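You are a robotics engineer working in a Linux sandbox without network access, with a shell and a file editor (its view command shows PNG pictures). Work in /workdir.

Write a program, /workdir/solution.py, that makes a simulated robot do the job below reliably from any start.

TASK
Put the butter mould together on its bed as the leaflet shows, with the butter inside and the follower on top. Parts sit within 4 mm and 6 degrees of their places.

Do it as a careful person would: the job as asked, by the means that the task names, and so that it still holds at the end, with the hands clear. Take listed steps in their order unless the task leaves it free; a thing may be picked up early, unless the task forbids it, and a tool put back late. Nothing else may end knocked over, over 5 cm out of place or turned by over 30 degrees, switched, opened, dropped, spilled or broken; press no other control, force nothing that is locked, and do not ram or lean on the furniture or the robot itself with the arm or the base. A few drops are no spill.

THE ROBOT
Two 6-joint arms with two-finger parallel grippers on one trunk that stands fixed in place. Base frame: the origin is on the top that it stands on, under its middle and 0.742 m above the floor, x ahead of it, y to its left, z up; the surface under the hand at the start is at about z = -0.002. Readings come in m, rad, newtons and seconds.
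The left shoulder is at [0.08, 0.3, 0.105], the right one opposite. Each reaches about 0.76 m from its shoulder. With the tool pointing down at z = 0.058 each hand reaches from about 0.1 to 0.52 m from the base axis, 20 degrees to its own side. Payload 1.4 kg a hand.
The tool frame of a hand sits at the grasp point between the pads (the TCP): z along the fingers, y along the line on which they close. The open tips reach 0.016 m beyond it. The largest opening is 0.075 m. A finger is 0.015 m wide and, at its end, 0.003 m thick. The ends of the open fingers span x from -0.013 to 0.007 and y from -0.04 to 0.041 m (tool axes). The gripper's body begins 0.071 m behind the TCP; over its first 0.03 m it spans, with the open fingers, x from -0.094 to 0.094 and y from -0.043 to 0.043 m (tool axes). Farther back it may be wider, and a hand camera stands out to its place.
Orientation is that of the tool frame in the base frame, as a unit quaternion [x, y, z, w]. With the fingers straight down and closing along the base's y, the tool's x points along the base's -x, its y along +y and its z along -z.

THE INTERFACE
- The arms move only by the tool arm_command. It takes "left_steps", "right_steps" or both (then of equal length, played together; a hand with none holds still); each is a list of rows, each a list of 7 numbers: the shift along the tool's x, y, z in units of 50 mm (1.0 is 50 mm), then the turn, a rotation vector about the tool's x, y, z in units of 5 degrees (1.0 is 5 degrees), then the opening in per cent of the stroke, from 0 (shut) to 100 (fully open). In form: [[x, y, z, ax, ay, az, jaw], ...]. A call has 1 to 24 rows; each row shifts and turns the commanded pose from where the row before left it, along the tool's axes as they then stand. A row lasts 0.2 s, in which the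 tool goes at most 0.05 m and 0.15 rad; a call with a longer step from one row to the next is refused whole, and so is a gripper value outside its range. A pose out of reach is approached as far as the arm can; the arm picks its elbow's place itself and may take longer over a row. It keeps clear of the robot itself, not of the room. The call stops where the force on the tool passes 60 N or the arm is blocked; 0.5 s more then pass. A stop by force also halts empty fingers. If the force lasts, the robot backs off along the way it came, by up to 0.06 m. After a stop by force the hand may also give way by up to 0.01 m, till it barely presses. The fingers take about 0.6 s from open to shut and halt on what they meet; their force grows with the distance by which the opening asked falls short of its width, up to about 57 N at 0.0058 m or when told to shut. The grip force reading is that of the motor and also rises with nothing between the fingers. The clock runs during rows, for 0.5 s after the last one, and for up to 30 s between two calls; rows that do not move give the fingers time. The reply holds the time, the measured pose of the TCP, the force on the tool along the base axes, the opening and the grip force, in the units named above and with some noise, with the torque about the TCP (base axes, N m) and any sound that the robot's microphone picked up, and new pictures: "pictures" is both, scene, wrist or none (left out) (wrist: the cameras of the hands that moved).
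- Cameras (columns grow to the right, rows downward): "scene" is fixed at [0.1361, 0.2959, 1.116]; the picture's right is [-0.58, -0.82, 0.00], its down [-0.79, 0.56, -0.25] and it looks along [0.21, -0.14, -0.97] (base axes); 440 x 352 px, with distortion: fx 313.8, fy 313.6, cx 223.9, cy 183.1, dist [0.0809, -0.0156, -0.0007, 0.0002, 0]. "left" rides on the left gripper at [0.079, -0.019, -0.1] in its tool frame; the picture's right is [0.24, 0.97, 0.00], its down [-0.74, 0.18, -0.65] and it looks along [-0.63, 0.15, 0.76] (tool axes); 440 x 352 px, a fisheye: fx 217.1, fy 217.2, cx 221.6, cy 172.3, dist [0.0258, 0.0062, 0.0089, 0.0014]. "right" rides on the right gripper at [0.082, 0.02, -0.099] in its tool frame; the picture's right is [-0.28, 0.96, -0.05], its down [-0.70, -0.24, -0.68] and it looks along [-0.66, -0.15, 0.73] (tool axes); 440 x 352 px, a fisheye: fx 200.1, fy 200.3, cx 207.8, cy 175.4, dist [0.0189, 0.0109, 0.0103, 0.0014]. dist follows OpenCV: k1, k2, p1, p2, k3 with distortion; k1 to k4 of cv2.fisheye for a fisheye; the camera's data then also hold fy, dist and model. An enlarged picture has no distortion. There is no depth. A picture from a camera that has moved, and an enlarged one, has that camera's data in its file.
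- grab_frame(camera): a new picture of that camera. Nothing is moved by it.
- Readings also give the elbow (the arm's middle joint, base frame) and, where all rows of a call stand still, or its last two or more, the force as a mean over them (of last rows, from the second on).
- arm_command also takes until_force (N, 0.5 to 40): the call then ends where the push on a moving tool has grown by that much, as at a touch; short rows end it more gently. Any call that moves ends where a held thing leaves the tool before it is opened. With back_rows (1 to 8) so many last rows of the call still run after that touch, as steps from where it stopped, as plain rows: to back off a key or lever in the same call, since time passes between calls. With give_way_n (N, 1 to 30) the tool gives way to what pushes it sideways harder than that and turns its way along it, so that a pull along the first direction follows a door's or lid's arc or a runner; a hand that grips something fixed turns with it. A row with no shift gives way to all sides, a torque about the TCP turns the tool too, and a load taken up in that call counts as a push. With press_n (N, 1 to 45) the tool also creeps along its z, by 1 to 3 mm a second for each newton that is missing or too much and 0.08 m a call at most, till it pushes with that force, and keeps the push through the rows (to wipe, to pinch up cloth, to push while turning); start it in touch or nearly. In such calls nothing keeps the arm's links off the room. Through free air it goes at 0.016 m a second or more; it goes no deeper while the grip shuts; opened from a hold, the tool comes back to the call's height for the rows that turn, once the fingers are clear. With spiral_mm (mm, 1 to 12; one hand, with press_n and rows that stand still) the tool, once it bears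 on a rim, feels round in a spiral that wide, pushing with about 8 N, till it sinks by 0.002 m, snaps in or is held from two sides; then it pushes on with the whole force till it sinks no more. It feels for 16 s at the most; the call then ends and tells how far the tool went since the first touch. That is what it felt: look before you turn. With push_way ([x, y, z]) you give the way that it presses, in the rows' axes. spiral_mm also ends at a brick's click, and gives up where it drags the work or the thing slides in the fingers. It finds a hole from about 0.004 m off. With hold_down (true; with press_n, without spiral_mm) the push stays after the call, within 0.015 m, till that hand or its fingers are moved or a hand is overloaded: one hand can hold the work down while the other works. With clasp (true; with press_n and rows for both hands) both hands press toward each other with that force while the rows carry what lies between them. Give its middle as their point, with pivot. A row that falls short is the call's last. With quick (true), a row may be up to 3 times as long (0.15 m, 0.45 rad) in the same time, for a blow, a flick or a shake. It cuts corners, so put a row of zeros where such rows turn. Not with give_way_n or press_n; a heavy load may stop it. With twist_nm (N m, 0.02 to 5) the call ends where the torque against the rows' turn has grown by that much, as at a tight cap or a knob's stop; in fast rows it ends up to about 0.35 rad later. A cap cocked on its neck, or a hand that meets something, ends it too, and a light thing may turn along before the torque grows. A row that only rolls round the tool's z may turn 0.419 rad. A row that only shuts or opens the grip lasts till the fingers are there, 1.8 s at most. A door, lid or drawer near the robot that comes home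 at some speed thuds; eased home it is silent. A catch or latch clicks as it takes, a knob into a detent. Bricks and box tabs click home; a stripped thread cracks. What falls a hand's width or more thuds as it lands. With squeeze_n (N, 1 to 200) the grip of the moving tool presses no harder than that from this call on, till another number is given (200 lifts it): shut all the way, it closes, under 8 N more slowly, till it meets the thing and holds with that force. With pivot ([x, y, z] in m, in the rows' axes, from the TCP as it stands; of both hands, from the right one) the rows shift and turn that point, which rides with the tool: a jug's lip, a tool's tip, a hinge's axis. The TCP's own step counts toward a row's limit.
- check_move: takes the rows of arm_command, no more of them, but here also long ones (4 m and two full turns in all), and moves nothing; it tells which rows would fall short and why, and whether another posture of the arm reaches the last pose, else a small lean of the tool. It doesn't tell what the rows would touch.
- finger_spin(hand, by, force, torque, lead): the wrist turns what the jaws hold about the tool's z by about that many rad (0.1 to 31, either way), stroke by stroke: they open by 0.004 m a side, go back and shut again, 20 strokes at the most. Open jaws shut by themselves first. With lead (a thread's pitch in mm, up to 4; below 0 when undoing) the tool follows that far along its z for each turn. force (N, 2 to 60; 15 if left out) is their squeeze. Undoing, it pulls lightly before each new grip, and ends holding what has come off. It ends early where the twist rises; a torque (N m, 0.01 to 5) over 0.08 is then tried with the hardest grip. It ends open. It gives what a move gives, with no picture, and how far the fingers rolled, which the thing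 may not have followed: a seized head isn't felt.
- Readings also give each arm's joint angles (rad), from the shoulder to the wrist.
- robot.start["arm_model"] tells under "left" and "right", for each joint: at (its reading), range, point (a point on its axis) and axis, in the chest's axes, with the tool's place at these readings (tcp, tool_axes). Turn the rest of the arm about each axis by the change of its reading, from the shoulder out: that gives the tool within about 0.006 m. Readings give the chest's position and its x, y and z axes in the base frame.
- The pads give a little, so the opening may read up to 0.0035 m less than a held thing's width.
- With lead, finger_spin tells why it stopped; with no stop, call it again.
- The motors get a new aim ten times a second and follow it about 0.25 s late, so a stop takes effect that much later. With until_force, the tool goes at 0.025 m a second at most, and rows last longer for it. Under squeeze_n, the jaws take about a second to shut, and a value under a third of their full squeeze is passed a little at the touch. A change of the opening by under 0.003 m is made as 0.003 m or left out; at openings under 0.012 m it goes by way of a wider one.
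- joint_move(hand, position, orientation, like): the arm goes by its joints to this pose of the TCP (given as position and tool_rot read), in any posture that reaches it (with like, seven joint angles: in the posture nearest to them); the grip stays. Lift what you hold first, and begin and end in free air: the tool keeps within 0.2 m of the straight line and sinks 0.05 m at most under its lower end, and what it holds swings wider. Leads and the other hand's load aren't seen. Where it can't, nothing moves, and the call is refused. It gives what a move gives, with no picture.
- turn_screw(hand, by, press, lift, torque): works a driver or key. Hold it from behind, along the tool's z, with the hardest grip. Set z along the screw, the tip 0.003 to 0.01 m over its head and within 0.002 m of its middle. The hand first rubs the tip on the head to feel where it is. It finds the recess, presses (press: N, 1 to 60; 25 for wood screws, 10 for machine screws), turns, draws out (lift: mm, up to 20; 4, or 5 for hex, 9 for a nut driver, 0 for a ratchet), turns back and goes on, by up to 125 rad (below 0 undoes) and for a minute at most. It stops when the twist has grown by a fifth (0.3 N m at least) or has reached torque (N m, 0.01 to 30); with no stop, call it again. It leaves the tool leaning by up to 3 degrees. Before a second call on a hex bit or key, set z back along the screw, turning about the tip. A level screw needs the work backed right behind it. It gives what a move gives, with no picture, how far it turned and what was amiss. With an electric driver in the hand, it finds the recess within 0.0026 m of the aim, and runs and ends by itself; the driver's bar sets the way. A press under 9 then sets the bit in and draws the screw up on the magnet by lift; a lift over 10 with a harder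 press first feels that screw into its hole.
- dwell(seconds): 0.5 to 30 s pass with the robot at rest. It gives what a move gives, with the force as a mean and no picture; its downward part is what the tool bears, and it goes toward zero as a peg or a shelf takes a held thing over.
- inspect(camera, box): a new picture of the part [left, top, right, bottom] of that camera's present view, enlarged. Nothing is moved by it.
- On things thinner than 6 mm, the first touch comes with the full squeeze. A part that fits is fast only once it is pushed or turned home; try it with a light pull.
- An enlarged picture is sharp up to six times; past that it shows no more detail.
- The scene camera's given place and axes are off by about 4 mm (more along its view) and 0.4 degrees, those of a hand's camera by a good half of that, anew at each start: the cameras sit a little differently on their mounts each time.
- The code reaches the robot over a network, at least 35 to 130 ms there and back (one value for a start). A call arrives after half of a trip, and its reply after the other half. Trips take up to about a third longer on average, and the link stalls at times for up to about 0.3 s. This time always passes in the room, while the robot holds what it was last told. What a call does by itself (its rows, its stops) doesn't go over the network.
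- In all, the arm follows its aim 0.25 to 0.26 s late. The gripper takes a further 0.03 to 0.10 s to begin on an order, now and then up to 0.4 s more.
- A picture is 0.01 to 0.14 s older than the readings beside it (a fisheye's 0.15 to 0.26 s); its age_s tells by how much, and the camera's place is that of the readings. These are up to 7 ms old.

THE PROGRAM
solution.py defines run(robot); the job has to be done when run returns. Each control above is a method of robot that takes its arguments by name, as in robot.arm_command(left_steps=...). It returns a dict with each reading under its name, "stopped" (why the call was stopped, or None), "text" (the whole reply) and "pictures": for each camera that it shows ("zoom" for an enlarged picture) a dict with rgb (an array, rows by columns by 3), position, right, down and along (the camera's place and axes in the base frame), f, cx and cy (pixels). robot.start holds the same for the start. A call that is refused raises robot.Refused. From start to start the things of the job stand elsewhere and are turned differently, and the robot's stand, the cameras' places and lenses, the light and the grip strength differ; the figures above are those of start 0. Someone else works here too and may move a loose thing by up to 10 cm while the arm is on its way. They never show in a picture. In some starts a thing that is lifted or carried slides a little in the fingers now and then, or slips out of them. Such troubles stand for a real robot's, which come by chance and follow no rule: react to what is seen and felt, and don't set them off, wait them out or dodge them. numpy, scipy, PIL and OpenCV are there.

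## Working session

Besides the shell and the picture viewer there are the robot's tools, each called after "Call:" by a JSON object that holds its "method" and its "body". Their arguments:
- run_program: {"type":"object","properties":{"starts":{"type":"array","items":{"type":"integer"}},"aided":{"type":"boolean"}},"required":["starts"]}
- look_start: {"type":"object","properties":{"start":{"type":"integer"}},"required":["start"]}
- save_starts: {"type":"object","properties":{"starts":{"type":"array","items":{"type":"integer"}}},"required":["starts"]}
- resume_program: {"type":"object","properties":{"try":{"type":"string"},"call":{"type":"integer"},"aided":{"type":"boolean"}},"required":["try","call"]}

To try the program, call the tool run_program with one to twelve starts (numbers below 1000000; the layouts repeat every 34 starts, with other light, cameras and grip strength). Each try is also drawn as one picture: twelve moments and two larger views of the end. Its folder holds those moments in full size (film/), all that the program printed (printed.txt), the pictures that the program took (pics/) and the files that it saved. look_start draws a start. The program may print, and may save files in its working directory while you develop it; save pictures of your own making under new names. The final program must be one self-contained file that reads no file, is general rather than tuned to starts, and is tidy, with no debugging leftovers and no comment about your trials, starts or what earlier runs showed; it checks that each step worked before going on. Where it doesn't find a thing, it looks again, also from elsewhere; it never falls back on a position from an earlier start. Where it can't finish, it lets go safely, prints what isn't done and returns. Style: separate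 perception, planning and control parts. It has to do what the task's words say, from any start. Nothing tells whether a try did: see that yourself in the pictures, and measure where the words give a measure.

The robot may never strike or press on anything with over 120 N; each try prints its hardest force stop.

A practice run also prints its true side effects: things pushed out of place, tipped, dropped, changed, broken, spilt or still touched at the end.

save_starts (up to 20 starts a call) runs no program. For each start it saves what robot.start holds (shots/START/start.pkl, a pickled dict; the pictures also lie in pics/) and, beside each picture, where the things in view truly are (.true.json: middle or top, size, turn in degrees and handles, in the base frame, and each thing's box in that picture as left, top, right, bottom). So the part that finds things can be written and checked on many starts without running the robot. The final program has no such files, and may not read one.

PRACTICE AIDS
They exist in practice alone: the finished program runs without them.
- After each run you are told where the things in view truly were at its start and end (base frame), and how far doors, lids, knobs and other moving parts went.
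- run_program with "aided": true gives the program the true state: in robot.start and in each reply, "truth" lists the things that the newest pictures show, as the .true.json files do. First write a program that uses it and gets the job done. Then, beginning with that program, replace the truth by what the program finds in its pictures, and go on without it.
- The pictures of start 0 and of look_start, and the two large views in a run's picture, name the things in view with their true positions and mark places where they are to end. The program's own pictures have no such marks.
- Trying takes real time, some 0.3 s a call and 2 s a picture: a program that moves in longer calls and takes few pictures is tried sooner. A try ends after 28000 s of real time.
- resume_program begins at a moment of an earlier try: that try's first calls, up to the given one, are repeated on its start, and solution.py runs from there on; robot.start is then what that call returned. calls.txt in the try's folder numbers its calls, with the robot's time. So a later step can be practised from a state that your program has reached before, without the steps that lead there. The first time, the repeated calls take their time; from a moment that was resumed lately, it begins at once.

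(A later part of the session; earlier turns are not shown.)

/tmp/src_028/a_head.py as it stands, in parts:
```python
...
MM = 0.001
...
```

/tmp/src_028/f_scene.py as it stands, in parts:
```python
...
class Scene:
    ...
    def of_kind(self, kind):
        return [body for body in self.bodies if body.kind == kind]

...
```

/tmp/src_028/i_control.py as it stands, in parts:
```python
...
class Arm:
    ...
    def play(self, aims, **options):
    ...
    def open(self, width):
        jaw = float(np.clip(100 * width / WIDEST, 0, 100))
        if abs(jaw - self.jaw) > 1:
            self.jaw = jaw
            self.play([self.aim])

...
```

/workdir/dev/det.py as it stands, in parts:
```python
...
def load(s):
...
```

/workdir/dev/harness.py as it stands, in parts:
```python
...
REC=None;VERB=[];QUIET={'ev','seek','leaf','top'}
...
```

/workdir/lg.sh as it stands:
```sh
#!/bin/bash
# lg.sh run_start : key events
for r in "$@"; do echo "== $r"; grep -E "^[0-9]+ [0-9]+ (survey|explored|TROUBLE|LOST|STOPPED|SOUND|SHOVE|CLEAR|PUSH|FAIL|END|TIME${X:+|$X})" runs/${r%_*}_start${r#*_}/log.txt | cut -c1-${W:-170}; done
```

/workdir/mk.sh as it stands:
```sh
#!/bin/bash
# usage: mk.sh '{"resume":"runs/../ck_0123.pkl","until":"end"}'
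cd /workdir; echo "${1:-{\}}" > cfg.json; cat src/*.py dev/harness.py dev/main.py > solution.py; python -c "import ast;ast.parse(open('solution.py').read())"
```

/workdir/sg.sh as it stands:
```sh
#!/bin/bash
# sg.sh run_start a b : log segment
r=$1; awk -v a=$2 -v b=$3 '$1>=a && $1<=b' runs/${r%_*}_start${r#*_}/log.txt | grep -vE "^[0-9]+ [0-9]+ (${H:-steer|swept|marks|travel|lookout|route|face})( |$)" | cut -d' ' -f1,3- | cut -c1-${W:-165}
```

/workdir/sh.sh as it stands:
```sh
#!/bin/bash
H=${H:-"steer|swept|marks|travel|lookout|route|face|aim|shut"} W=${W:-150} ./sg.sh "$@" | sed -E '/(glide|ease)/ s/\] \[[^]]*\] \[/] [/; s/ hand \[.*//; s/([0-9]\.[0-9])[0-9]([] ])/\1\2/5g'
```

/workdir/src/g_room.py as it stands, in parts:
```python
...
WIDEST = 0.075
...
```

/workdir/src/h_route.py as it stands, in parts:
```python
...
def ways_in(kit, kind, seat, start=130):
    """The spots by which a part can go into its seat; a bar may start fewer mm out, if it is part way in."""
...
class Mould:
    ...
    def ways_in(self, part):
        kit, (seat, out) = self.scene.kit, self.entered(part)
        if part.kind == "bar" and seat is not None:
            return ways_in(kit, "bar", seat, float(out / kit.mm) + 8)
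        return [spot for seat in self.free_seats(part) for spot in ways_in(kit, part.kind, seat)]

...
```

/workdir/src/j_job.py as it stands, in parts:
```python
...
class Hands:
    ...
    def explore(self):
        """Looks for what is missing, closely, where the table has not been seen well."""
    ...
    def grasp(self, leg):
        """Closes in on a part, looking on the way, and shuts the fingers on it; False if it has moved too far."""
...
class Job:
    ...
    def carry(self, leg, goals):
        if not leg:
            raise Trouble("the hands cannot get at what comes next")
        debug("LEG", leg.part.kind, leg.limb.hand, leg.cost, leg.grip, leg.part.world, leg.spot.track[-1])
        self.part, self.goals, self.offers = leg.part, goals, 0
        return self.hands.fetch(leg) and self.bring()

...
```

Call:
{"method": "run_program", "body": {"starts": [365,366,343,353,356,358,352,364,341], "aided": true}}

```text
start 365: the program ran to its end; ended at 945 s after 911 calls; force stops 0; side effects: bm butter broken; picture: runs/030_start365/film.png
truly, at the start (base frame, m): long mould side middle [0.456, 0.035, 0.035], turned -116.0 degrees; short mould end middle [0.426, 0.108, 0.031], turned 64.0 degrees; tie bar middle [0.283, -0.215, 0.01], turned 168.0 degrees; brass pin middle [0.265, -0.014, 0.005], turned 18.0 degrees; long mould side middle [0.499, 0.015, 0.035], turned -116.0 degrees; short mould end middle [0.38, 0.013, 0.031], turned 62.0 degrees; tie bar middle [0.182, -0.117, 0.01], turned 98.0 degrees; brass pin middle [0.108, 0.068, 0.005], turned -114.0 degrees; butter pat middle [0.499, 0.297, 0.028], turned -18.0 degrees; knobbed follower middle [0.247, 0.438, 0.024], turned 114.0 degrees; marble slab middle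 [0.452, 0.282, 0.002], turned -121.0 degrees; buttermilk jug middle [0.343, -0.508, 0.103], turned 119.0 degrees; board holder middle [0.451, 0.038, 0.007], turned -116.0 degrees; butter mould leaflet middle [0.778, 0.26, 0.128], turned -115.0 degrees; pin holder middle [0.165, 0.009, 0.014], turned -152.0 degrees
truly, at the end (base frame, m): long mould side middle [0.245, 0.178, 0.043], turned -123.0 degrees; short mould end middle [0.305, 0.205, 0.047], turned 147.0 degrees; tie bar middle [0.317, 0.225, 0.052], turned -123.0 degrees; brass pin middle [0.277, 0.065, 0.039], turned 88.0 degrees; long mould side middle [0.304, 0.14, 0.043], turned 57.0 degrees; short mould end middle [0.245, 0.113, 0.047], turned 147.0 degrees; tie bar middle [0.232, 0.094, 0.052], turned -123.0 degrees; brass pin middle [0.362, 0.196, 0.039], turned 69.0 degrees; butter pat middle [0.279, 0.157, 0.041], turned 57.0 degrees; buttermilk jug middle [0.343, -0.508, 0.103], turned 119.0 degrees; marble slab middle [0.452, 0.282, 0.002], turned -121.0 degrees; pin holder middle [0.165, 0.009, 0.014], turned -152.0 degrees; board holder middle [0.452, 0.037, 0.007], turned -116.0 degrees
903 Trouble('the hands cannot get at what comes next')
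Not in place: butter, follower.

start 366: the program ran to its end; ended at 684 s after 695 calls; force stops 0; side effects: none; picture: runs/030_start366/film.png
truly, at the start (base frame, m): long mould side middle [0.477, 0.156, 0.04], turned -121.0 degrees; short mould end middle [0.452, 0.239, 0.035], turned 58.0 degrees; tie bar middle [0.266, 0.053, 0.012], turned 44.0 degrees; brass pin middle [0.154, 0.336, 0.007], turned -85.0 degrees; long mould side middle [0.522, 0.128, 0.04], turned -122.0 degrees; short mould end middle [0.391, 0.14, 0.035], turned 58.0 degrees; tie bar middle [0.2, -0.08, 0.012], turned 146.0 degrees; brass pin middle [0.042, 0.128, 0.007], turned -95.0 degrees; butter pat middle [0.565, 0.35, 0.03], turned 67.0 degrees; knobbed follower middle [0.313, 0.481, 0.027], turned 166.0 degrees; buttermilk jug middle [0.257, -0.461, 0.105], turned 120.0 degrees; pin holder middle [0.135, 0.14, 0.016], turned -90.0 degrees; board holder middle [0.472, 0.159, 0.009], turned -122.0 degrees; marble slab middle [0.589, 0.415, 0.004], turned -175.0 degrees
truly, at the end (base frame, m): long mould side middle [0.264, 0.284, 0.058], turned -114.0 degrees; short mould end middle [0.326, 0.293, 0.029], turned -32.0 degrees; tie bar middle [0.164, 0.233, 0.04], turned -114.0 degrees; brass pin middle [0.154, 0.336, 0.007], turned -85.0 degrees; long mould side middle [0.344, 0.237, 0.049], turned 52.0 degrees; short mould end middle [0.273, 0.209, 0.053], turned -29.0 degrees; tie bar middle [0.33, 0.346, 0.065], turned -118.0 degrees; brass pin middle [0.042, 0.128, 0.007], turned -95.0 degrees; butter pat middle [0.565, 0.35, 0.03], turned 67.0 degrees; knobbed follower middle [0.313, 0.481, 0.027], turned 166.0 degrees; buttermilk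 jug middle [0.257, -0.461, 0.105], turned 120.0 degrees; marble slab middle [0.589, 0.415, 0.004], turned -175.0 degrees; board holder middle [0.472, 0.159, 0.009], turned -122.0 degrees; pin holder middle [0.135, 0.14, 0.016], turned -90.0 degrees
687 Trouble('a pose was out of reach')
Not in place: bar, pin, butter, follower.

start 343: the program ran to its end; ended at 878 s after 875 calls; force stops 0; side effects: bm butter broken; picture: runs/030_start343/film.png
truly, at the start (base frame, m): long mould side middle [0.465, 0.093, 0.032], turned -98.0 degrees; short mould end middle [0.409, 0.159, 0.028], turned -98.0 degrees; tie bar middle [0.395, -0.252, 0.005], turned -83.0 degrees; brass pin middle [0.397, -0.158, -0.001], turned 79.0 degrees; long mould side middle [0.518, 0.086, 0.032], turned -98.0 degrees; short mould end middle [0.393, 0.044, 0.028], turned 82.0 degrees; tie bar middle [0.422, -0.079, 0.005], turned 75.0 degrees; brass pin middle [0.249, -0.069, -0.001], turned 73.0 degrees; butter pat middle [0.448, 0.305, 0.024], turned -100.0 degrees; knobbed follower middle [0.308, 0.368, 0.02], turned -72.0 degrees; marble slab middle [0.427, 0.369, -0.004], turned -100.0 degrees; buttermilk jug middle [0.542, -0.431, 0.097], turned 55.0 degrees; board holder middle [0.459, 0.094, 0.002], turned -98.0 degrees; butter mould leaflet middle [0.722, 0.387, 0.123], turned -99.0 degrees; pin holder middle [0.123, -0.028, 0.015], turned -104.0 degrees
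truly, at the end (base frame, m): long mould side middle [0.245, 0.14, 0.042], turned -105.0 degrees; short mould end middle [0.297, 0.19, 0.046], turned -15.0 degrees; tie bar middle [0.26, 0.047, 0.051], turned -105.0 degrees; brass pin middle [0.362, 0.199, 0.037], turned 51.0 degrees; long mould side middle [0.32, 0.121, 0.042], turned 75.0 degrees; short mould end middle [0.267, 0.072, 0.046], turned 166.0 degrees; tie bar middle [0.304, 0.214, 0.051], turned -104.0 degrees; brass pin middle [0.318, 0.032, 0.037], turned 117.0 degrees; knobbed follower middle [0.283, 0.131, 0.092], turned -104.0 degrees; marble slab middle [0.427, 0.369, -0.004], turned -100.0 degrees; buttermilk jug middle [0.542, -0.431, 0.097], turned 55.0 degrees; pin holder middle [0.123, -0.028, 0.015], turned -104.0 degrees
The mould is put together.

start 353: the program ran to its end; ended at 1131 s after 816 calls; force stops 0; side effects: none; picture: runs/030_start353/film.png
truly, at the start (base frame, m): long mould side middle [0.523, 0.079, 0.038], turned -131.0 degrees; short mould end middle [0.513, 0.164, 0.034], turned 48.0 degrees; tie bar middle [0.355, -0.011, 0.012], turned -120.0 degrees; brass pin middle [0.193, 0.206, 0.006], turned 23.0 degrees; long mould side middle [0.562, 0.045, 0.038], turned -132.0 degrees; short mould end middle [0.438, 0.079, 0.034], turned 48.0 degrees; tie bar middle [0.241, -0.149, 0.012], turned -127.0 degrees; brass pin middle [0.104, 0.199, 0.006], turned 161.0 degrees; butter pat middle [0.563, 0.351, 0.031], turned -107.0 degrees; knobbed follower middle [0.278, 0.404, 0.027], turned 156.0 degrees; buttermilk jug middle [0.392, -0.43, 0.104], turned 42.0 degrees; marble slab middle [0.56, 0.337, 0.003], turned -112.0 degrees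; board holder middle [0.519, 0.083, 0.009], turned -132.0 degrees; pin holder middle [0.153, 0.093, 0.016], turned -105.0 degrees; butter mould leaflet middle [0.827, 0.383, 0.13], turned -128.0 degrees
truly, at the end (base frame, m): long mould side middle [0.335, 0.237, 0.048], turned -126.0 degrees; short mould end middle [0.4, 0.263, 0.052], turned -36.0 degrees; tie bar middle [0.415, 0.284, 0.057], turned -126.0 degrees; brass pin middle [0.363, 0.112, 0.043], turned -144.0 degrees; long mould side middle [0.396, 0.192, 0.048], turned 54.0 degrees; short mould end middle [0.33, 0.166, 0.052], turned -36.0 degrees; tie bar middle [0.316, 0.146, 0.057], turned -126.0 degrees; brass pin middle [0.099, 0.193, 0.006], turned 157.0 degrees; butter pat middle [0.563, 0.351, 0.031], turned -107.0 degrees; knobbed follower middle [0.278, 0.404, 0.027], turned 156.0 degrees; buttermilk jug middle [0.392, -0.43, 0.104], turned 42.0 degrees; marble slab middle [0.56, 0.337, 0.003], turned -112.0 degrees; pin holder middle [0.153, 0.093, 0.016], turned -105.0 degrees
809 Trouble('the pin is not where it was')
Not in place: pin, butter, follower.

start 356: the program ran to its end; ended at 1056 s after 1021 calls; force stops 0; side effects: none; picture: runs/030_start356/film.png
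truly, at the start (base frame, m): long mould side middle [0.488, -0.096, 0.034], turned -97.0 degrees; short mould end middle [0.434, -0.035, 0.03], turned 83.0 degrees; tie bar middle [0.362, -0.258, 0.009], turned -92.0 degrees; brass pin middle [0.268, 0.087, 0.004], turned -124.0 degrees; long mould side middle [0.536, -0.101, 0.034], turned -97.0 degrees; short mould end middle [0.421, -0.142, 0.03], turned 83.0 degrees; tie bar middle [0.412, -0.411, 0.009], turned 155.0 degrees; brass pin middle [0.295, -0.344, 0.004], turned -161.0 degrees; butter pat middle [0.469, 0.166, 0.027], turned 116.0 degrees; knobbed follower middle [0.143, 0.144, 0.023], turned -153.0 degrees; pin holder middle [0.23, -0.245, 0.012], turned -122.0 degrees; marble slab middle [0.442, 0.118, 0.001], turned -122.0 degrees; board holder middle [0.482, -0.095, 0.006], turned -97.0 degrees; butter mould leaflet middle [0.664, 0.254, 0.123], turned -97.0 degrees; buttermilk jug middle [0.604, -0.639, 0.102], turned 103.0 degrees
truly, at the end (base frame, m): long mould side middle [0.265, -0.066, 0.043], turned -99.0 degrees; short mould end middle [0.308, -0.016, 0.047], turned -9.0 degrees; tie bar middle [0.288, -0.151, 0.052], turned -99.0 degrees; brass pin middle [0.341, -0.161, 0.038], turned 159.0 degrees; long mould side middle [0.336, -0.078, 0.043], turned 81.0 degrees; short mould end middle [0.291, -0.128, 0.047], turned -9.0 degrees; tie bar middle [0.313, 0.008, 0.052], turned -99.0 degrees; brass pin middle [0.367, 0.0, 0.038], turned 115.0 degrees; butter pat middle [0.299, -0.074, 0.041], turned 79.0 degrees; knobbed follower middle [0.301, -0.072, 0.089], turned 82.0 degrees; pin holder middle [0.23, -0.245, 0.012], turned -122.0 degrees; board holder middle [0.482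, -0.095, 0.006], turned -96.0 degrees; marble slab middle [0.442, 0.118, 0.001], turned -122.0 degrees; butter mould leaflet middle [0.664, 0.254, 0.123], turned -97.0 degrees
The mould is put together.

start 358: the program ran to its end; ended at 851 s after 814 calls; force stops 0; side effects: none; picture: runs/030_start358/film.png
truly, at the start (base frame, m): long mould side middle [0.474, 0.083, 0.029], turned -120.0 degrees; short mould end middle [0.448, 0.163, 0.025], turned 60.0 degrees; tie bar middle [0.33, -0.103, 0.002], turned -116.0 degrees; brass pin middle [0.181, -0.048, -0.003], turned -25.0 degrees; long mould side middle [0.517, 0.057, 0.029], turned -120.0 degrees; short mould end middle [0.391, 0.067, 0.025], turned 60.0 degrees; tie bar middle [0.232, -0.198, 0.002], turned 89.0 degrees; brass pin middle [0.35, -0.031, -0.003], turned 57.0 degrees; butter pat middle [0.559, 0.252, 0.014], turned -130.0 degrees; knobbed follower middle [0.381, 0.382, 0.017], turned 40.0 degrees; marble slab middle [0.506, 0.338, -0.006], turned -131.0 degrees; buttermilk jug middle [0.303, -0.463, 0.095], turned 68.0 degrees; board holder middle [0.468, 0.086, -0.001], turned -120.0 degrees; pin holder middle [0.14, 0.041, 0.006], turned -102.0 degrees; butter mould leaflet middle [0.798, 0.287, 0.124], turned -117.0 degrees
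truly, at the end (base frame, m): long mould side middle [0.282, 0.184, 0.038], turned -123.0 degrees; short mould end middle [0.346, 0.213, 0.042], turned -33.0 degrees; tie bar middle [0.269, 0.093, 0.047], turned -122.0 degrees; brass pin middle [0.317, 0.063, 0.033], turned -166.0 degrees; long mould side middle [0.345, 0.143, 0.038], turned 57.0 degrees; short mould end middle [0.282, 0.114, 0.042], turned 148.0 degrees; tie bar middle [0.359, 0.233, 0.047], turned -122.0 degrees; brass pin middle [0.406, 0.204, 0.033], turned 165.0 degrees; knobbed follower middle [0.314, 0.165, 0.086], turned 57.0 degrees; buttermilk jug middle [0.303, -0.463, 0.095], turned 68.0 degrees; marble slab middle [0.506, 0.338, -0.006], turned -131.0 degrees; pin holder middle [0.14, 0.041, 0.006], turned -102.0 degrees; board holder middle [0.468, 0.086, -0.001], turned -121.0 degrees
The mould is put together.

start 352: the program ran to its end; ended at 880 s after 835 calls; force stops 0; side effects: none; picture: runs/030_start352/film.png
truly, at the start (base frame, m): long mould side middle [0.469, -0.097, 0.03], turned -150.0 degrees; short mould end middle [0.485, -0.019, 0.026], turned 30.0 degrees; tie bar middle [0.205, -0.055, 0.006], turned -128.0 degrees; brass pin middle [0.056, -0.122, 0.001], turned -128.0 degrees; long mould side middle [0.493, -0.138, 0.03], turned -150.0 degrees; short mould end middle [0.394, -0.072, 0.026], turned 30.0 degrees; tie bar middle [0.318, -0.207, 0.006], turned -139.0 degrees; brass pin middle [0.284, -0.036, 0.001], turned -110.0 degrees; butter pat middle [0.266, 0.264, 0.016], turned 35.0 degrees; knobbed follower middle [0.592, 0.257, 0.024], turned -160.0 degrees; board holder middle [0.466, -0.092, 0.003], turned -150.0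 degrees; buttermilk jug middle [0.18, -0.482, 0.099], turned 81.0 degrees; marble slab middle [0.65, 0.183, -0.002], turned -123.0 degrees; pin holder middle [0.129, 0.033, 0.009], turned -140.0 degrees
truly, at the end (base frame, m): long mould side middle [0.318, 0.157, 0.039], turned -141.0 degrees; short mould end middle [0.383, 0.165, 0.043], turned -51.0 degrees; tie bar middle [0.28, 0.08, 0.047], turned -142.0 degrees; brass pin middle [0.435, 0.139, 0.034], turned -107.0 degrees; long mould side middle [0.363, 0.102, 0.039], turned 39.0 degrees; short mould end middle [0.298, 0.095, 0.043], turned 129.0 degrees; tie bar middle [0.401, 0.179, 0.047], turned -141.0 degrees; brass pin middle [0.313, 0.038, 0.034], turned -37.0 degrees; knobbed follower middle [0.34, 0.13, 0.084], turned -141.0 degrees; board holder middle [0.465, -0.089, 0.003], turned -149.0 degrees; buttermilk jug middle [0.18, -0.482, 0.099], turned 81.0 degrees; pin holder middle [0.129, 0.033, 0.009], turned -140.0 degrees
The mould is put together.

start 364: the program ran to its end; ended at 1044 s after 961 calls; force stops 0; side effects: none; picture: runs/030_start364/film.png
truly, at the start (base frame, m): long mould side middle [0.572, -0.258, 0.035], turned -83.0 degrees; short mould end middle [0.508, -0.214, 0.031], turned 97.0 degrees; tie bar middle [0.184, -0.17, 0.011], turned 97.0 degrees; brass pin middle [0.172, -0.425, 0.006], turned -161.0 degrees; long mould side middle [0.618, -0.252, 0.035], turned -83.0 degrees; short mould end middle [0.521, -0.316, 0.031], turned 97.0 degrees; tie bar middle [0.527, -0.521, 0.011], turned 142.0 degrees; brass pin middle [0.379, -0.421, 0.006], turned 30.0 degrees; butter pat middle [0.381, 0.151, 0.021], turned 60.0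 degrees; knobbed follower middle [0.151, -0.056, 0.024], turned -119.0 degrees; pin holder middle [0.293, -0.434, 0.015], turned -79.0 degrees; butter mould leaflet middle [0.589, 0.181, 0.136], turned -87.0 degrees; marble slab middle [0.365, 0.01, 0.004], turned -96.0 degrees
truly, at the end (base frame, m): long mould side middle [0.303, -0.22, 0.044], turned -80.0 degrees; short mould end middle [0.347, -0.267, 0.047], turned 10.0 degrees; tie bar middle [0.35, -0.29, 0.052], turned -80.0 degrees; brass pin middle [0.401, -0.281, 0.039], turned 89.0 degrees; long mould side middle [0.371, -0.207, 0.044], turned 100.0 degrees; short mould end middle [0.328, -0.16, 0.047], turned -170.0 degrees; tie bar middle [0.324, -0.138, 0.052], turned -80.0 degrees; brass pin middle [0.375, -0.13, 0.039], turned 134.0 degrees; butter pat middle [0.338, -0.214, 0.042], turned 102.0 degrees; knobbed follower middle [0.337, -0.214, 0.088], turned 101.0 degrees; pin holder middle [0.293, -0.434, 0.015], turned -79.0 degrees; board holder middle [0.562, -0.259, 0.008], turned -83.0 degrees; marble slab middle [0.365, 0.01, 0.004], turned -96.0 degrees; butter mould leaflet middle [0.589, 0.181, 0.136], turned -87.0 degrees
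The mould is put together.

start 341: the program ran to its end; ended at 1034 s after 1011 calls; force stops 0; side effects: none; picture: runs/030_start341/film.png
truly, at the start (base frame, m): long mould side middle [0.572, 0.14, 0.036], turned -109.0 degrees; short mould end middle [0.529, 0.216, 0.032], turned 71.0 degrees; tie bar middle [0.146, 0.189, 0.009], turned 151.0 degrees; brass pin middle [0.488, 0.248, 0.004], turned 151.0 degrees; long mould side middle [0.622, 0.122, 0.036], turned -109.0 degrees; short mould end middle [0.491, 0.106, 0.032], turned 71.0 degrees; tie bar middle [0.396, -0.023, 0.009], turned 98.0 degrees; brass pin middle [0.286, -0.21, 0.004], turned 149.0 degrees; butter pat middle [0.481, 0.501, 0.029], turned -140.0 degrees; knobbed follower middle [0.294, 0.483, 0.024], turned 180.0 degrees; buttermilk jug middle [0.593, -0.369, 0.101], turned 83.0 degrees; marble slab middle [0.443, 0.465, 0.001], turned -118.0 degrees; board holder middle [0.566, 0.142, 0.006], turned -109.0 degrees; pin holder middle [0.216, 0.037, 0.013], turned -49.0 degrees; butter mould leaflet middle [0.709, 0.499, 0.127], turned -108.0 degrees
truly, at the end (base frame, m): long mould side middle [0.285, 0.216, 0.046], turned -99.0 degrees; short mould end middle [0.334, 0.271, 0.05], turned 171.0 degrees; tie bar middle [0.31, 0.125, 0.055], turned -100.0 degrees; brass pin middle [0.395, 0.285, 0.041], turned 17.0 degrees; long mould side middle [0.362, 0.204, 0.046], turned 81.0 degrees; short mould end middle [0.314, 0.149, 0.05], turned -9.0 degrees; tie bar middle [0.336, 0.296, 0.055], turned -100.0 degrees; brass pin middle [0.368, 0.115, 0.041], turned 72.0 degrees; butter pat middle [0.322, 0.212, 0.044], turned 80.0 degrees; knobbed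 follower middle [0.322, 0.209, 0.096], turned 80.0 degrees; marble slab middle [0.443, 0.465, 0.001], turned -118.0 degrees; buttermilk jug middle [0.593, -0.369, 0.101], turned 83.0 degrees; pin holder middle [0.216, 0.037, 0.013], turned -49.0 degrees; butter mould leaflet middle [0.709, 0.499, 0.127], turned -108.0 degrees
The mould is put together.
```

```bash
cd /workdir && rm -rf runs/030*/pics; W=150 ./lg.sh 030_365 030_343 030_366 030_353 | grep -v "survey\|TIME"; W=200 ./lg.sh 030_356 030_358 030_352 030_364 030_341 | grep -v "survey\|PUSH"
```

```text
== 030_365
434 881 PUSH bar 31.30 left 0.55
564 1097 PUSH bar 28.67 left 0.50
752 1391 PUSH butter 0.37 left 0.50
774 1420 PUSH butter 0.23 left 0.50
796 1450 TROUBLE the hands cannot get at what comes next
807 1466 TROUBLE the hands cannot get at what comes next
817 1478 TROUBLE the hands cannot get at what comes next
827 1491 TROUBLE the hands cannot get at what comes next
838 1508 TROUBLE the hands cannot get at what comes next
848 1523 TROUBLE the hands cannot get at what comes next
858 1535 TROUBLE the hands cannot get at what comes next
867 1549 TROUBLE the hands cannot get at what comes next
876 1562 TROUBLE the hands cannot get at what comes next
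885 1577 TROUBLE the hands cannot get at what comes next
894 1587 TROUBLE the hands cannot get at what comes next
903 1599 FAIL Traceback (most recent call last):
911 1611 END <277.6 156.3 18.5 -0.0 -0.0 -122.8> 0.96 sid 0.3/0.2 sid 0.5/0.4 end 0.1/0.2 end 0.2/0.2 but 8.1/0.0 bar 0.5/0.9 bar 0.2/1.3 pin 0.6/0.0 
== 030_343
386 800 PUSH bar 19.37 left 0.50
524 1021 PUSH bar 33.04 left 1.09
875 1587 END <280.3 135.8 18.3 -0.0 -0.0 -104.5> 1.05 sid 0.6/0.1 sid 0.0/0.3 end 0.0/0.0 end 0.0/0.0 but 4.4/1.2 fol 0.2/1.2 bar 1.2/1.2 bar 0.4/1.2 
== 030_366
75 293 explored []
516 1062 TROUBLE a pose was out of reach
542 1123 TROUBLE a pose was out of reach
567 1169 TROUBLE a pose was out of reach
593 1222 TROUBLE a pose was out of reach
618 1276 TROUBLE a pose was out of reach
628 1293 TROUBLE a pose was out of reach
638 1310 TROUBLE a pose was out of reach
648 1324 TROUBLE a pose was out of reach
658 1338 TROUBLE a pose was out of reach
668 1352 TROUBLE a pose was out of reach
678 1366 TROUBLE a pose was out of reach
687 1382 FAIL Traceback (most recent call last):
691 1391 STOPPED stopped in row 10 (left hand): the held thing left the tool; the commanded pose is now the measured one
695 1399 END <315.4 258.4 20.5 -0.0 -0.0 -127.5> 1.06 sid 1.0/0.4 sid 1.0/1.0 end 0.3/0.2 end 1.3/1.1 bar 0.7/0.6
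== 030_353
75 255 explored []
478 904 TROUBLE no free way for the left arm
525 992 PUSH bar 17.44 left 0.50
625 1310 TROUBLE the right hand is held up
635 1359 TROUBLE the hands cannot get at what comes next
643 1419 TROUBLE the hands cannot get at what comes next
670 1566 TROUBLE the right hand is held up
700 1657 TROUBLE the right hand is held up
728 1766 TROUBLE a pose was out of reach
739 1806 TROUBLE the hands cannot get at what comes next
748 1859 TROUBLE the hands cannot get at what comes next
757 1912 TROUBLE the hands cannot get at what comes next
766 1965 TROUBLE the hands cannot get at what comes next
775 1996 SHOVE pin inf 15.45 right <112.0 225.5 5.4 -66.2 -69.0 -93.9> <103.8 183.8 5.4 -100.3 -45.1 -124.6>
798 2025 TROUBLE the pin is not where it was
809 2034 LOST pin <106.3 184.6 5.8 -100.2 -45.2 -124.7>
809 2034 FAIL Traceback (most recent call last):
816 2045 END <370.0 219.6 19.1 -0.0 -0.0 -125.7> 1.04 sid 0.4/0.1 sid 0.6/0.2 end 0.3/0.0 end 0.0/0.0 bar 0.9/2.2 bar 0.9/0.9 pin 0.3/0.0
== 030_356
130 380 STOPPED stopped in row 5 (right hand): the held thing left the tool; the commanded pose is now the measured one
130 380 TROUBLE stopped in row 5 (right hand): the held thing left the tool; the commanded pose is now the measured one
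134 383 LOST side <545.8 -93.0 51.1 2.6 -0.1 -96.0>
165 421 explored []
620 1147 TROUBLE the pin is not where it was
706 1321 STOPPED stopped in row 10 (left hand): the held thing left the tool; the commanded pose is now the measured one
706 1321 TROUBLE stopped in row 10 (left hand): the held thing left the tool; the commanded pose is now the measured one
708 1322 LOST pin <268.3 124.1 47.1 17.0 -78.9 -3.8>
742 1354 explored []
760 1400 STOPPED stopped in row 11 (right hand): the held thing left the tool; the commanded pose is now the measured one
760 1400 TROUBLE stopped in row 11 (right hand): the held thing left the tool; the commanded pose is now the measured one
764 1403 LOST pin <150.5 -1.3 186.4 19.4 -82.0 14.1>
793 1436 explored []
1021 1786 END <305.1 -69.1 18.5 -0.0 -0.0 -98.6> 0.98 sid 0.5/0.6 end 0.1/0.0 end 1.9/0.0 but 1.5/2.0 fol 0.3/0.7 bar 0.2/1.0 bar 0.9/0.4 pin 0.7/0.0 sid 0.2/0.5 pin 0.6/0.0
1021 1786 TIME real 1786 wait 1274 sim 1056
== 030_358
814 1509 END <312.4 163.1 18.9 -0.0 -0.0 -122.9> 1.01 sid 0.5/0.6 sid 0.6/0.2 end 0.0/0.0 end 0.0/0.0 but 1.5/1.4 fol 1.3/0.5 bar 1.2/0.3 bar 0.8/1.5 pin 0.2/0.0 pin 0.3/0.0
814 1509 TIME real 1509 wait 1081 sim 851
== 030_352
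835 1564 END <345.2 127.7 16.8 -0.0 -0.0 -140.4> 0.95 sid 0.3/0.4 sid 0.4/0.3 end 0.0/0.0 end 0.2/0.0 but 1.3/0.9 fol 0.6/0.5 bar 0.6/1.2 bar 0.3/0.2 pin 0.6/0.0 pin 0.5/0.0
835 1564 TIME real 1564 wait 1114 sim 880
== 030_364
318 729 TROUBLE the bar is not where it was
333 746 LOST bar <570.4 -485.2 -5.3 -0.3 -1.3 -130.6>
364 783 explored []
575 1124 LOST pin <167.6 -404.7 4.4 87.2 -139.9 -13.6>
603 1152 explored []
961 1746 END <342.3 -213.1 17.9 0.0 0.0 -79.9> 0.94 sid 0.4/0.3 sid 0.8/0.5 end 0.0/0.0 end 0.0/0.0 but 1.1/1.5 fol 0.8/0.2 bar 1.7/1.4 pin 1.2/0.0 bar 0.7/0.7 pin 1.3/0.0
961 1746 TIME real 1746 wait 1277 sim 1044
== 030_341
142 422 TROUBLE the left hand is held up
323 740 STOPPED stopped in row 18 (right hand): the held thing left the tool; the commanded pose is now the measured one
323 740 TROUBLE stopped in row 18 (right hand): the held thing left the tool; the commanded pose is now the measured one
327 743 LOST end <161.2 -20.8 30.6 -0.9 -1.9 -78.0>
357 774 explored []
1011 1852 END <326.0 210.2 19.4 -0.0 -0.0 -99.3> 1.05 sid 0.4/0.1 sid 0.4/0.3 end 0.0/0.0 but 2.2/0.9 fol 0.7/0.2 pin 0.4/0.0 bar 0.7/0.7 end 0.0/0.0 pin 0.4/0.0 bar 0.6/0.8
1011 1852 TIME real 1852 wait 1369 sim 1034
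```

```bash
cd /workdir && for r in 365 343; do n=$(grep "LEG butter" runs/030_start$r/log.txt | head -1 | cut -d' ' -f1); H="steer|swept|marks|travel|lookout|route|face|aim" W=190 ./sh.sh 030_$r $n $((n+68)); echo; done; cat dev/tr.py
```

```text
701 look pin  4 0.51 432 0.75 0.96 all 0.58 body [0.5 -0.3 0.4 0.1 0.3 -0.6]
701 released pin [[[-0.50 -0.27 0.49] 0.34]]
701 LEG butter left 1.79 <-2.4 0.0 46.1 0.0 170.0 0.0> <502.6 295.0 5.7 -1.2 0.5 -18.3> <277.6 156.3 53.0 -0.0 -0.0 -122.8>
709 look butter  4 0.60 524 0.86 1.00 all 0.60 body [-0.4 0.3 -0.3 1.5 -0.3 -0.0]
711 glide [-1.36 -0.47 -1.38 0.06 0.2 -0.0] [-1.0 0.0 0.0]
715 look butter  4 0.58 548 0.96 1.00 all 0.59 body [-0.1 -0.2 0.1 -0.0 -0.0 -0.1]
718 glide [-0.65 0.72 0.18 -0.18 -0.0 -0.0] [1.5 0.2 0.2]
721 shut 42.50 7.60
722 glide [-0.39 -0.32 1.25 0.02 0.0 -0.0] [-0.2 0.4 -2.6]
726 look butter held 4 0.32 395 0.67 0.97 all 0.42 body [0.0 1.3 -0.1 0.6 0.2 0.3]
726 BRING False 1.32 <-2.3 -1.8 49.4 0.5 169.4 -0.6> <277.6 156.3 49.2 0.0 0.0 57.2>
730 look butter held 3 0.32 315 0.71 0.97 all 0.55 body [1.0 1.0 -1.0 -0.8 -2.5 -1.2]
731 glide [1.10 -0.29 0.72 -0.21 -0.2 0.1] [-0.6 0.4 -1.8]
732 glide [0.42 0.14 -0.18 -0.02 0.1 0.0] [0.8 -1.3 -1.3]
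735 look butter held 3 0.35 318 0.66 0.97 all 0.55 body [0.2 0.3 -0.4 0.0 -0.1 0.6]
736 glide [0.44 0.15 0.65 -0.02 -0.2 -0.0] [-0.8 -0.1 -2.0]
737 ease 1 2 [0.24 -0.50 -0.45 -0.09 -0.1 0.0] [0.5 -0.9 -0.6]
738 ease 2 2 [-0.16 -0.64 0.25 -0.09 -0.1 -0.0] [0.9 -1.2 -0.9]
739 ease 1 3 [0.14 -0.68 0.62 -0.09 -0.1 -0.0] [-0.4 0.2 -1.0]
740 ease 2 3 [-0.26 0.17 -0.51 0.04 0.0 0.1] [-0.3 0.3 -1.0]
742 ease 3 3 [-0.15 -0.17 -0.54 0.04 0.0 0.0] [0.1 0.3 -1.6]
746 look butter held 3 0.31 240 0.54 0.92 all 0.51 body [-0.6 0.2 0.4 0.1 0.1 0.2]
746 placed butter True [-0.35 -0.20 0.85] 0.27
748 glide [-1.23 -0.68 1.55 -0.33 -0.1 0.2] [-0.4 0.8 -1.3]
752 look butter  4 0.71 208 0.68 0.81 all 0.57 body [0.3 -6.2 0.3 0.2 1.1 0.6]
752 released butter [[[-0.79 6.33 0.37] 1.36]]
752 PUSH butter 0.37 left 0.50
754 shut 0.00 40.70
760 look butter  4 0.77 163 0.71 0.74 all 0.59 body [0.2 -0.2 -0.2 -0.4 -0.4 -0.1]
762 glide [0.70 0.14 0.43 -0.12 -0.1 -0.0] [0.2 -0.1 -0.7]
763 ease 1 2 [-0.71 -0.03 -0.25 0.04 0.0 -0.0] [-0.5 0.7 0.0]
766 ease 2 2 [-0.83 0.01 -1.02 0.10 0.2 0.1] [1.5 -0.3 0.7]
767 ease 1 1 [-0.13 -0.19 -0.61 0.10 0.2 0.1] [0.5 0.5 1.0]
769 glide [0.48 -0.93 -0.34 -0.17 -0.2 -0.0] [-0.5 0.2 0.1]

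714 look pin  3 0.54 121 0.20 0.00 all 0.50 body [-1.3 -0.3 -0.0 -0.1 0.3 0.0]
714 released pin [[[-0.39 1.45 -0.01] 0.37]]
714 LEG butter left 1.15 <0.4 -0.0 50.0 -0.0 -170.0 -0.0> <445.8 309.7 3.2 0.7 -0.2 -100.7> <280.3 135.8 51.9 0.0 0.0 75.5>
723 look butter  4 0.75 515 0.81 1.00 all 0.59 body [0.3 -0.4 -0.0 -0.5 -0.2 0.2]
724 glide [1.01 -0.91 0.84 -0.31 -0.1 0.0] [-0.7 0.0 0.8]
728 look butter  4 0.75 499 0.98 1.00 all 0.59 body [-0.0 -0.0 0.0 -0.1 -0.1 -0.0]
730 glide [0.65 0.78 0.29 -0.12 -0.2 0.2] [0.6 -0.2 -0.1]
733 shut 47.70 8.30
734 glide [-2.66 -0.78 -3.78 -0.34 0.7 0.1] [1.0 0.6 -1.3]
738 look butter held 4 0.51 364 0.80 0.96 all 0.54 body [0.8 3.3 -0.0 -0.2 -0.7 -0.3]
738 BRING False 1.03 <1.0 -4.0 52.7 0.4 -169.3 -0.8> <280.3 135.8 51.9 0.0 0.0 75.5>
744 look butter held 4 0.40 377 0.76 0.96 all 0.55 body [-0.4 0.6 0.6 0.3 1.6 0.0]
745 glide [0.22 -0.67 1.59 -0.11 -0.0 0.0] [0.1 0.2 -1.1]
749 glide [-0.22 0.27 -0.46 0.03 0.1 -0.0] [0.2 -0.6 -1.9]
753 look butter held 4 0.43 368 0.75 0.96 all 0.55 body [0.2 -0.5 -0.5 -0.3 -0.8 0.1]
754 glide [0.47 0.08 -0.25 0.22 -0.1 0.0] [0.5 0.3 -1.1]
755 ease 1 2 [0.65 0.21 1.64 -0.16 0.0 -0.0] [0.2 -0.7 -1.2]
756 ease 2 2 [-0.17 -0.06 -0.56 0.09 0.0 -0.0] [-1.0 -0.3 -1.4]
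757 ease 1 3 [-0.50 1.45 -0.84 0.07 -0.1 0.0] [0.5 0.2 -1.4]
758 ease 2 3 [0.38 0.07 -0.42 -0.02 0.3 0.0] [0.4 0.2 -2.4]
759 ease 3 3 [-0.34 -0.02 0.59 -0.02 -0.2 0.0] [-0.2 0.6 -1.9]
764 look butter held 4 0.40 307 0.64 0.96 all 0.52 body [0.3 0.3 -0.0 0.4 -0.0 -0.0]
764 placed butter True [-0.30 0.14 0.18] 0.68
766 glide [1.13 -0.90 0.23 0.08 -0.0 -0.1] [-0.7 -0.6 -0.4]
770 look butter  4 0.70 273 0.68 0.97 all 0.57 body [-0.4 4.1 0.0 -0.6 0.1 0.9]
770 released butter [[[0.37 -4.40 0.02] 1.16]]
770 LEG follower left 0.13 <-1.2 -2.1 54.9 -85.6 148.2 7.5> <305.5 371.6 -4.6 0.1 0.2 -72.0> <280.7 135.7 68.7 -0.0 -0.0 -104.5>
778 look follower  4 0.47 899 0.97 1.00 all 0.50 body [0.1 0.3 0.2 0.2 -0.1 -0.0]
780 glide [-0.24 -0.54 0.20 -0.06 -0.3 0.2] [0.1 -0.7 0.3]

# tr.py 018_343 side 120 140 : truth track (changes only)
import json,sys
r,k,a,b=sys.argv[1:5];T=json.load(open('/workdir/runs/%s_start%s/truth.json'%tuple(r.split('_'))));last=None
for n,t in T:
    if int(a)<=n<=int(b) and t:
        o=[(*[round(v*1000) for v in x['centre']],round(x['yaw']),x['tilt']) for x in t if k in x['name']]
        if o!=last: print(n,o)
        last=o
```

```bash
cd /workdir && python - <<'E'
import json,glob,re
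for r in sorted(glob.glob('runs/02[3-8]*')+glob.glob('runs/030*')):
    try: L=open(r+'/log.txt').read().split('\n')
    except: continue
    sc=[l.split('>')[1].split()[0] for l in L if ' END ' in l]
    for i,l in enumerate(L):
        if 'LEG butter' in l:
            s=next((x for x in L[i:i+60] if ' shut ' in x),None);h=next((x for x in L[i:i+80] if 'look butter held' in x),'');rel=next((x for x in L[i:i+200] if 'released butter' in x),'')
            if s and sc: print(r[5:],l.split()[0],re.findall('<[^>]*>',l)[0],'w %.1f'%(53*float(sc[0])),s.split()[3:],'dent %.1f'%(53*float(sc[0])-float(s.split()[3])),h.split('body')[-1][:17],rel[-28:])
for r in ('030_start365','030_start343','030_start358'):
    T=json.load(open('runs/%s/truth.json'%r));last=None
    for n,t in T:
        for x in t or []:
            if 'butter pat' in x['name']:
                o={k:v for k,v in x.items() if k not in('box','name','boxes','foot_top_z') and 'box' not in k}
                if o!=last and n<800: print(n,*o.values())
                last=o
E
```

```text
025_start345 1753 <-0.4 0.0 44.4 179.3 0.0 15.7> w 53.5 ['51.80', '4.30'] dent 1.7  [-3.26 -0.83 -12 1850 2554 released butter []
025_start345 1805 <-1.0 0.0 44.4 0.0 180.0 0.0> w 53.5 ['51.00', '6.50'] dent 2.5  [0.97 1.10 -1.32 1850 2554 released butter []
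025_start345 1850 <3.7 0.0 47.6 177.3 0.0 -31.3> w 53.5 ['51.80', '4.60'] dent 1.7  [-2.68 0.85 -11. 
025_start345 1912 <-2.4 0.0 51.2 0.0 170.0 -0.0> w 53.5 ['50.80', '7.60'] dent 2.7  [1.93 -1.36 -1.2 
025_start347 1064 <2.4 -0.0 45.6 -179.3 0.0 15.7> w 50.3 ['48.00', '4.90'] dent 2.3  [-1.25 1.41 -0.1 r [[[-0.44 0.64 1.98] 1.41]]
025_start347 1121 <-3.7 0.0 45.1 0.0 160.0 -0.0> w 50.3 ['42.60', '7.60'] dent 7.7  [0.76 1.47 -0.18 r [[[-0.44 0.64 1.98] 1.41]]
026_start354 483 <1.0 -0.0 46.5 180.0 -0.0 0.0> w 56.7 ['54.60', '3.00'] dent 2.1  [-1.02 0.64 -1.3 529 1606 released butter []
026_start354 751 <-2.4 0.0 50.4 0.0 170.0 0.0> w 56.7 ['54.60', '3.50'] dent 2.1  [2.13 0.99 -1.93  [[[0.10 -0.39 -0.08] 1.39]]
026_start357 912 <-3.7 0.0 49.4 0.0 160.0 0.0> w 56.2 ['51.40', '9.00'] dent 4.8  [3.43 2.14 -2.27 r [[[1.36 2.99 -0.40] 0.30]]
027_start349 786 <-1.0 -2.7 43.3 0.0 179.3 15.7> w 50.3 ['51.60', '3.80'] dent -1.3  [4.27 5.23 -4.75 r [[[0.94 -1.48 0.30] 1.95]]
027_start349 839 <1.8 -2.7 43.2 2.5 -159.4 -13.9> w 50.3 ['50.60', '3.60'] dent -0.3  [4.27 5.23 -4.75 r [[[0.94 -1.48 0.30] 1.95]]
027_start351 615 <1.0 -0.0 48.1 180.0 -0.0 0.0> w 53.0 ['47.30', '8.30'] dent 5.7  [-0.43 -3.00 0.6  [[[-0.07 -3.54 0.33] 0.44]]
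027_start352 655 <-0.4 0.0 46.1 179.3 0.0 15.7> w 50.3 ['48.80', '3.00'] dent 1.5  [0.85 2.23 -1.56  [[[0.44 -2.18 -0.27] 2.54]]
027_start355 925 <-3.7 0.0 44.3 0.0 160.0 0.0> w 49.3 ['47.20', '4.40'] dent 2.1  [0.10 -0.46 0.03 er [[[2.58 0.70 0.05] 0.83]]
027_start359 798 <5.9 -0.0 42.4 -169.1 0.0 61.6> w 48.8 ['46.90', '4.90'] dent 1.9  [-0.51 0.20 0.67 r [[[0.28 1.01 -0.04] 1.99]]
028_start360 694 <-3.7 0.0 48.1 0.0 160.0 -0.0> w 54.1 ['51.50', '4.80'] dent 2.6  [2.02 1.88 -2.48  [[[-3.05 0.87 -0.05] 1.72]]
028_start361 643 <-3.7 0.0 47.2 0.0 160.0 0.0> w 53.0 ['50.80', '4.70'] dent 2.2  [2.61 -1.22 -2.4 r [[[0.52 -1.76 0.11] 0.23]]
028_start362 625 <-0.4 5.1 38.9 160.4 2.3 14.0> w 50.9 ['54.00', '6.70'] dent -3.1  
028_start362 807 <4.4 2.5 42.5 -4.4 -139.6 12.2> w 50.9 ['52.10', '5.50'] dent -1.2  [0.63 1.16 0.21  869 1735 released butter []
028_start362 869 <2.4 0.0 49.1 179.3 0.0 -15.7> w 50.9 ['47.90', '6.30'] dent 3.0  [-1.77 0.40 -1.1  [[[0.08 -1.70 -0.31] 0.97]]
028_start367 875 <3.7 2.7 47.1 167.5 -2.6 -29.5> w 57.2 ['57.30', '6.70'] dent -0.1  [-0.96 1.79 -0.2 930 1922 released butter []
028_start367 930 <0.4 -0.0 51.1 -0.0 -170.0 -0.0> w 57.2 ['55.00', '3.80'] dent 2.2  [0.69 -1.04 -0.3  [[[-0.09 -2.26 0.11] 0.96]]
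028_start368 783 <-2.4 0.0 44.9 0.0 170.0 0.0> w 49.3 ['47.50', '4.30'] dent 1.8  [2.11 0.36 -1.55 r [[[0.21 0.58 -0.26] 1.98]]
028_start369 900 <3.7 -0.0 44.0 -177.3 0.0 31.3> w 48.8 ['46.90', '4.70'] dent 1.9  [-3.12 -0.47 -2.  [[[1.60 -0.09 -0.10] 1.43]]
028_start371 847 <2.4 -0.0 46.8 -179.3 0.0 15.7> w 51.9 ['49.70', '2.80'] dent 2.2  [-1.64 1.08 -1.9  [[[-2.12 0.10 -0.02] 0.82]]
030_start341 864 <3.7 -0.0 49.3 -177.3 0.0 31.3> w 55.7 ['53.40', '4.60'] dent 2.3  [-2.68 0.45 -1.7 [[[-1.68 -1.41 -0.00] 0.92]]
030_start343 714 <0.4 -0.0 50.0 -0.0 -170.0 -0.0> w 55.7 ['47.70', '8.30'] dent 8.0  [0.81 3.39 -0.01 r [[[0.37 -4.40 0.02] 1.16]]
030_start352 689 <0.4 -0.0 46.0 -0.0 -170.0 -0.0> w 50.3 ['48.60', '4.20'] dent 1.7  [-0.20 -1.73 0.5 r [[[1.49 -0.09 0.06] 0.87]]
030_start356 858 <-4.9 0.0 45.4 0.0 150.0 0.0> w 51.9 ['49.90', '3.30'] dent 2.0  [5.01 -0.31 -2.1 r [[[1.34 -0.60 0.27] 1.98]]
030_start358 656 <-3.7 0.0 47.4 0.0 160.0 0.0> w 53.5 ['51.40', '4.50'] dent 2.1  [4.30 -0.30 -1.9 [[[-0.76 -1.27 -0.23] 1.38]]
030_start364 811 <-4.9 0.0 44.0 0.0 150.0 0.0> w 49.8 ['46.70', '6.50'] dent 3.1  [0.98 -0.34 -1.2 er [[[0.45 1.02 0.19] 1.52]]
030_start365 701 <-2.4 0.0 46.1 0.0 170.0 0.0> w 50.9 ['42.50', '7.60'] dent 8.4  [0.05 1.32 -0.16 r [[[-0.79 6.33 0.37] 1.36]]
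0 [0.499, 0.297, 0.028] [0.094, 0.051, 0.044] -18.0 0
719 [0.498, 0.296, 0.028] [0.094, 0.051, 0.044] -18.0 0
722 [0.499, 0.296, 0.062] [0.094, 0.051, 0.044] -18.0 0
727 [0.275, 0.158, 0.115] [0.094, 0.051, 0.044] 57.0 1
728 [0.275, 0.158, 0.114] [0.094, 0.051, 0.044] 57.0 1
731 [0.276, 0.157, 0.114] [0.094, 0.051, 0.044] 58.0 2
732 [0.276, 0.157, 0.102] [0.094, 0.051, 0.044] 58.0 2
736 [0.277, 0.157, 0.102] [0.094, 0.051, 0.044] 57.0 2
737 [0.277, 0.157, 0.097] [0.094, 0.051, 0.044] 57.0 2
738 [0.277, 0.157, 0.09] [0.094, 0.051, 0.044] 57.0 2
739 [0.277, 0.157, 0.084] [0.094, 0.051, 0.044] 57.0 2
740 [0.278, 0.157, 0.079] [0.094, 0.051, 0.044] 57.0 2
741 [0.278, 0.157, 0.073] [0.094, 0.051, 0.044] 57.0 2
747 [0.278, 0.157, 0.041] [0.094, 0.051, 0.044] 57.0 0
768 [0.279, 0.157, 0.041] [0.094, 0.051, 0.044] 57.0 0
0 [0.448, 0.305, 0.024] [0.103, 0.056, 0.048] -100.0 0
731 [0.447, 0.305, 0.024] [0.103, 0.056, 0.048] -101.0 0
734 [0.451, 0.306, 0.063] [0.103, 0.056, 0.048] -101.0 1
739 [0.309, 0.165, 0.153] [0.103, 0.056, 0.048] 43.0 15
740 [0.288, 0.131, 0.124] [0.103, 0.056, 0.048] 76.0 1
745 [0.286, 0.131, 0.117] [0.103, 0.056, 0.048] 76.0 1
746 [0.286, 0.131, 0.107] [0.103, 0.056, 0.048] 76.0 1
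747 [0.288, 0.13, 0.104] [0.103, 0.056, 0.048] 76.0 1
748 [0.286, 0.13, 0.107] [0.103, 0.056, 0.048] 76.0 1
749 [0.287, 0.129, 0.106] [0.103, 0.056, 0.048] 76.0 1
754 [0.285, 0.129, 0.106] [0.103, 0.056, 0.048] 75.0 1
755 [0.285, 0.131, 0.097] [0.103, 0.056, 0.048] 76.0 1
756 [0.286, 0.13, 0.092] [0.103, 0.056, 0.048] 75.0 0
757 [0.287, 0.129, 0.087] [0.103, 0.056, 0.048] 76.0 1
758 [0.286, 0.13, 0.079] [0.103, 0.056, 0.048] 76.0 0
759 [0.286, 0.13, 0.073] [0.103, 0.056, 0.048] 75.0 1
765 [0.28, 0.131, 0.04] [0.103, 0.056, 0.048] 77.0 0
0 [0.559, 0.252, 0.014] [0.099, 0.054, 0.047] -130.0 0
677 [0.558, 0.252, 0.044] [0.099, 0.054, 0.047] -130.0 0
682 [0.313, 0.164, 0.115] [0.099, 0.054, 0.047] -121.0 3
687 [0.314, 0.165, 0.113] [0.099, 0.054, 0.047] -122.0 0
688 [0.314, 0.164, 0.101] [0.099, 0.054, 0.047] -122.0 0
689 [0.313, 0.164, 0.099] [0.099, 0.054, 0.047] -122.0 0
694 [0.313, 0.164, 0.1] [0.099, 0.054, 0.047] -123.0 0
695 [0.313, 0.164, 0.092] [0.099, 0.054, 0.047] -123.0 0
696 [0.313, 0.164, 0.087] [0.099, 0.054, 0.047] -123.0 0
697 [0.312, 0.166, 0.079] [0.099, 0.054, 0.047] -123.0 0
698 [0.313, 0.165, 0.073] [0.099, 0.054, 0.047] -123.0 0
699 [0.314, 0.164, 0.069] [0.099, 0.054, 0.047] -123.0 0
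700 [0.313, 0.165, 0.069] [0.099, 0.054, 0.047] -123.0 0
706 [0.312, 0.165, 0.036] [0.099, 0.054, 0.047] -123.0 0
```

```bash
cd /workdir && cat > dev/h_sq.py <<'E'
H=job.hands;S=job.scene
while not S.of_kind('butter'): H.explore()
p=S.of_kind('butter')[0];leg=job.planner.carry(p,job.mould.ways_in(p));arm=H.arms[leg.limb];w=leg.width;h=leg.limb.hand
class Done(Exception): pass
def trial(sq):
    j0=arm.jaw;print('w %.1f open %.1f'%(w/MM,j0*.75))
    for name,start,end,sq in (('s2',None,0,2),('s3',None,0,3),('p2.5',None,w-.0025,200),('s4p4',None,w-.004,4),('s5p4',None,w-.004,5),('s4',None,0,4),('s5near',w+.005,0,5),('s5',None,0,5)):
        o=[]
        for k in range(5):
            if start: arm.open(start)
            arm.jaw=100*end/WIDEST;arm.play([arm.aim]*3,squeeze_n=sq);a=leg.limb.stance.opening;arm.play([arm.aim]*3)
            o.append('%.1f/%.1f/%.1fN'%((w-a)/MM,(w-leg.limb.stance.opening)/MM,REC.last[h+'_finger_force']))
            arm.jaw=j0;arm.play([arm.aim])
        print(name,*o)
    raise Done
arm.shut=trial
try:
    while not H.grasp(leg): leg=job.planner.carry(p,job.mould.ways_in(p))
except Done: pass
E
./mk.sh '{"hook":"h_sq.py","steps":0}'
```

```text
(no output)
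```

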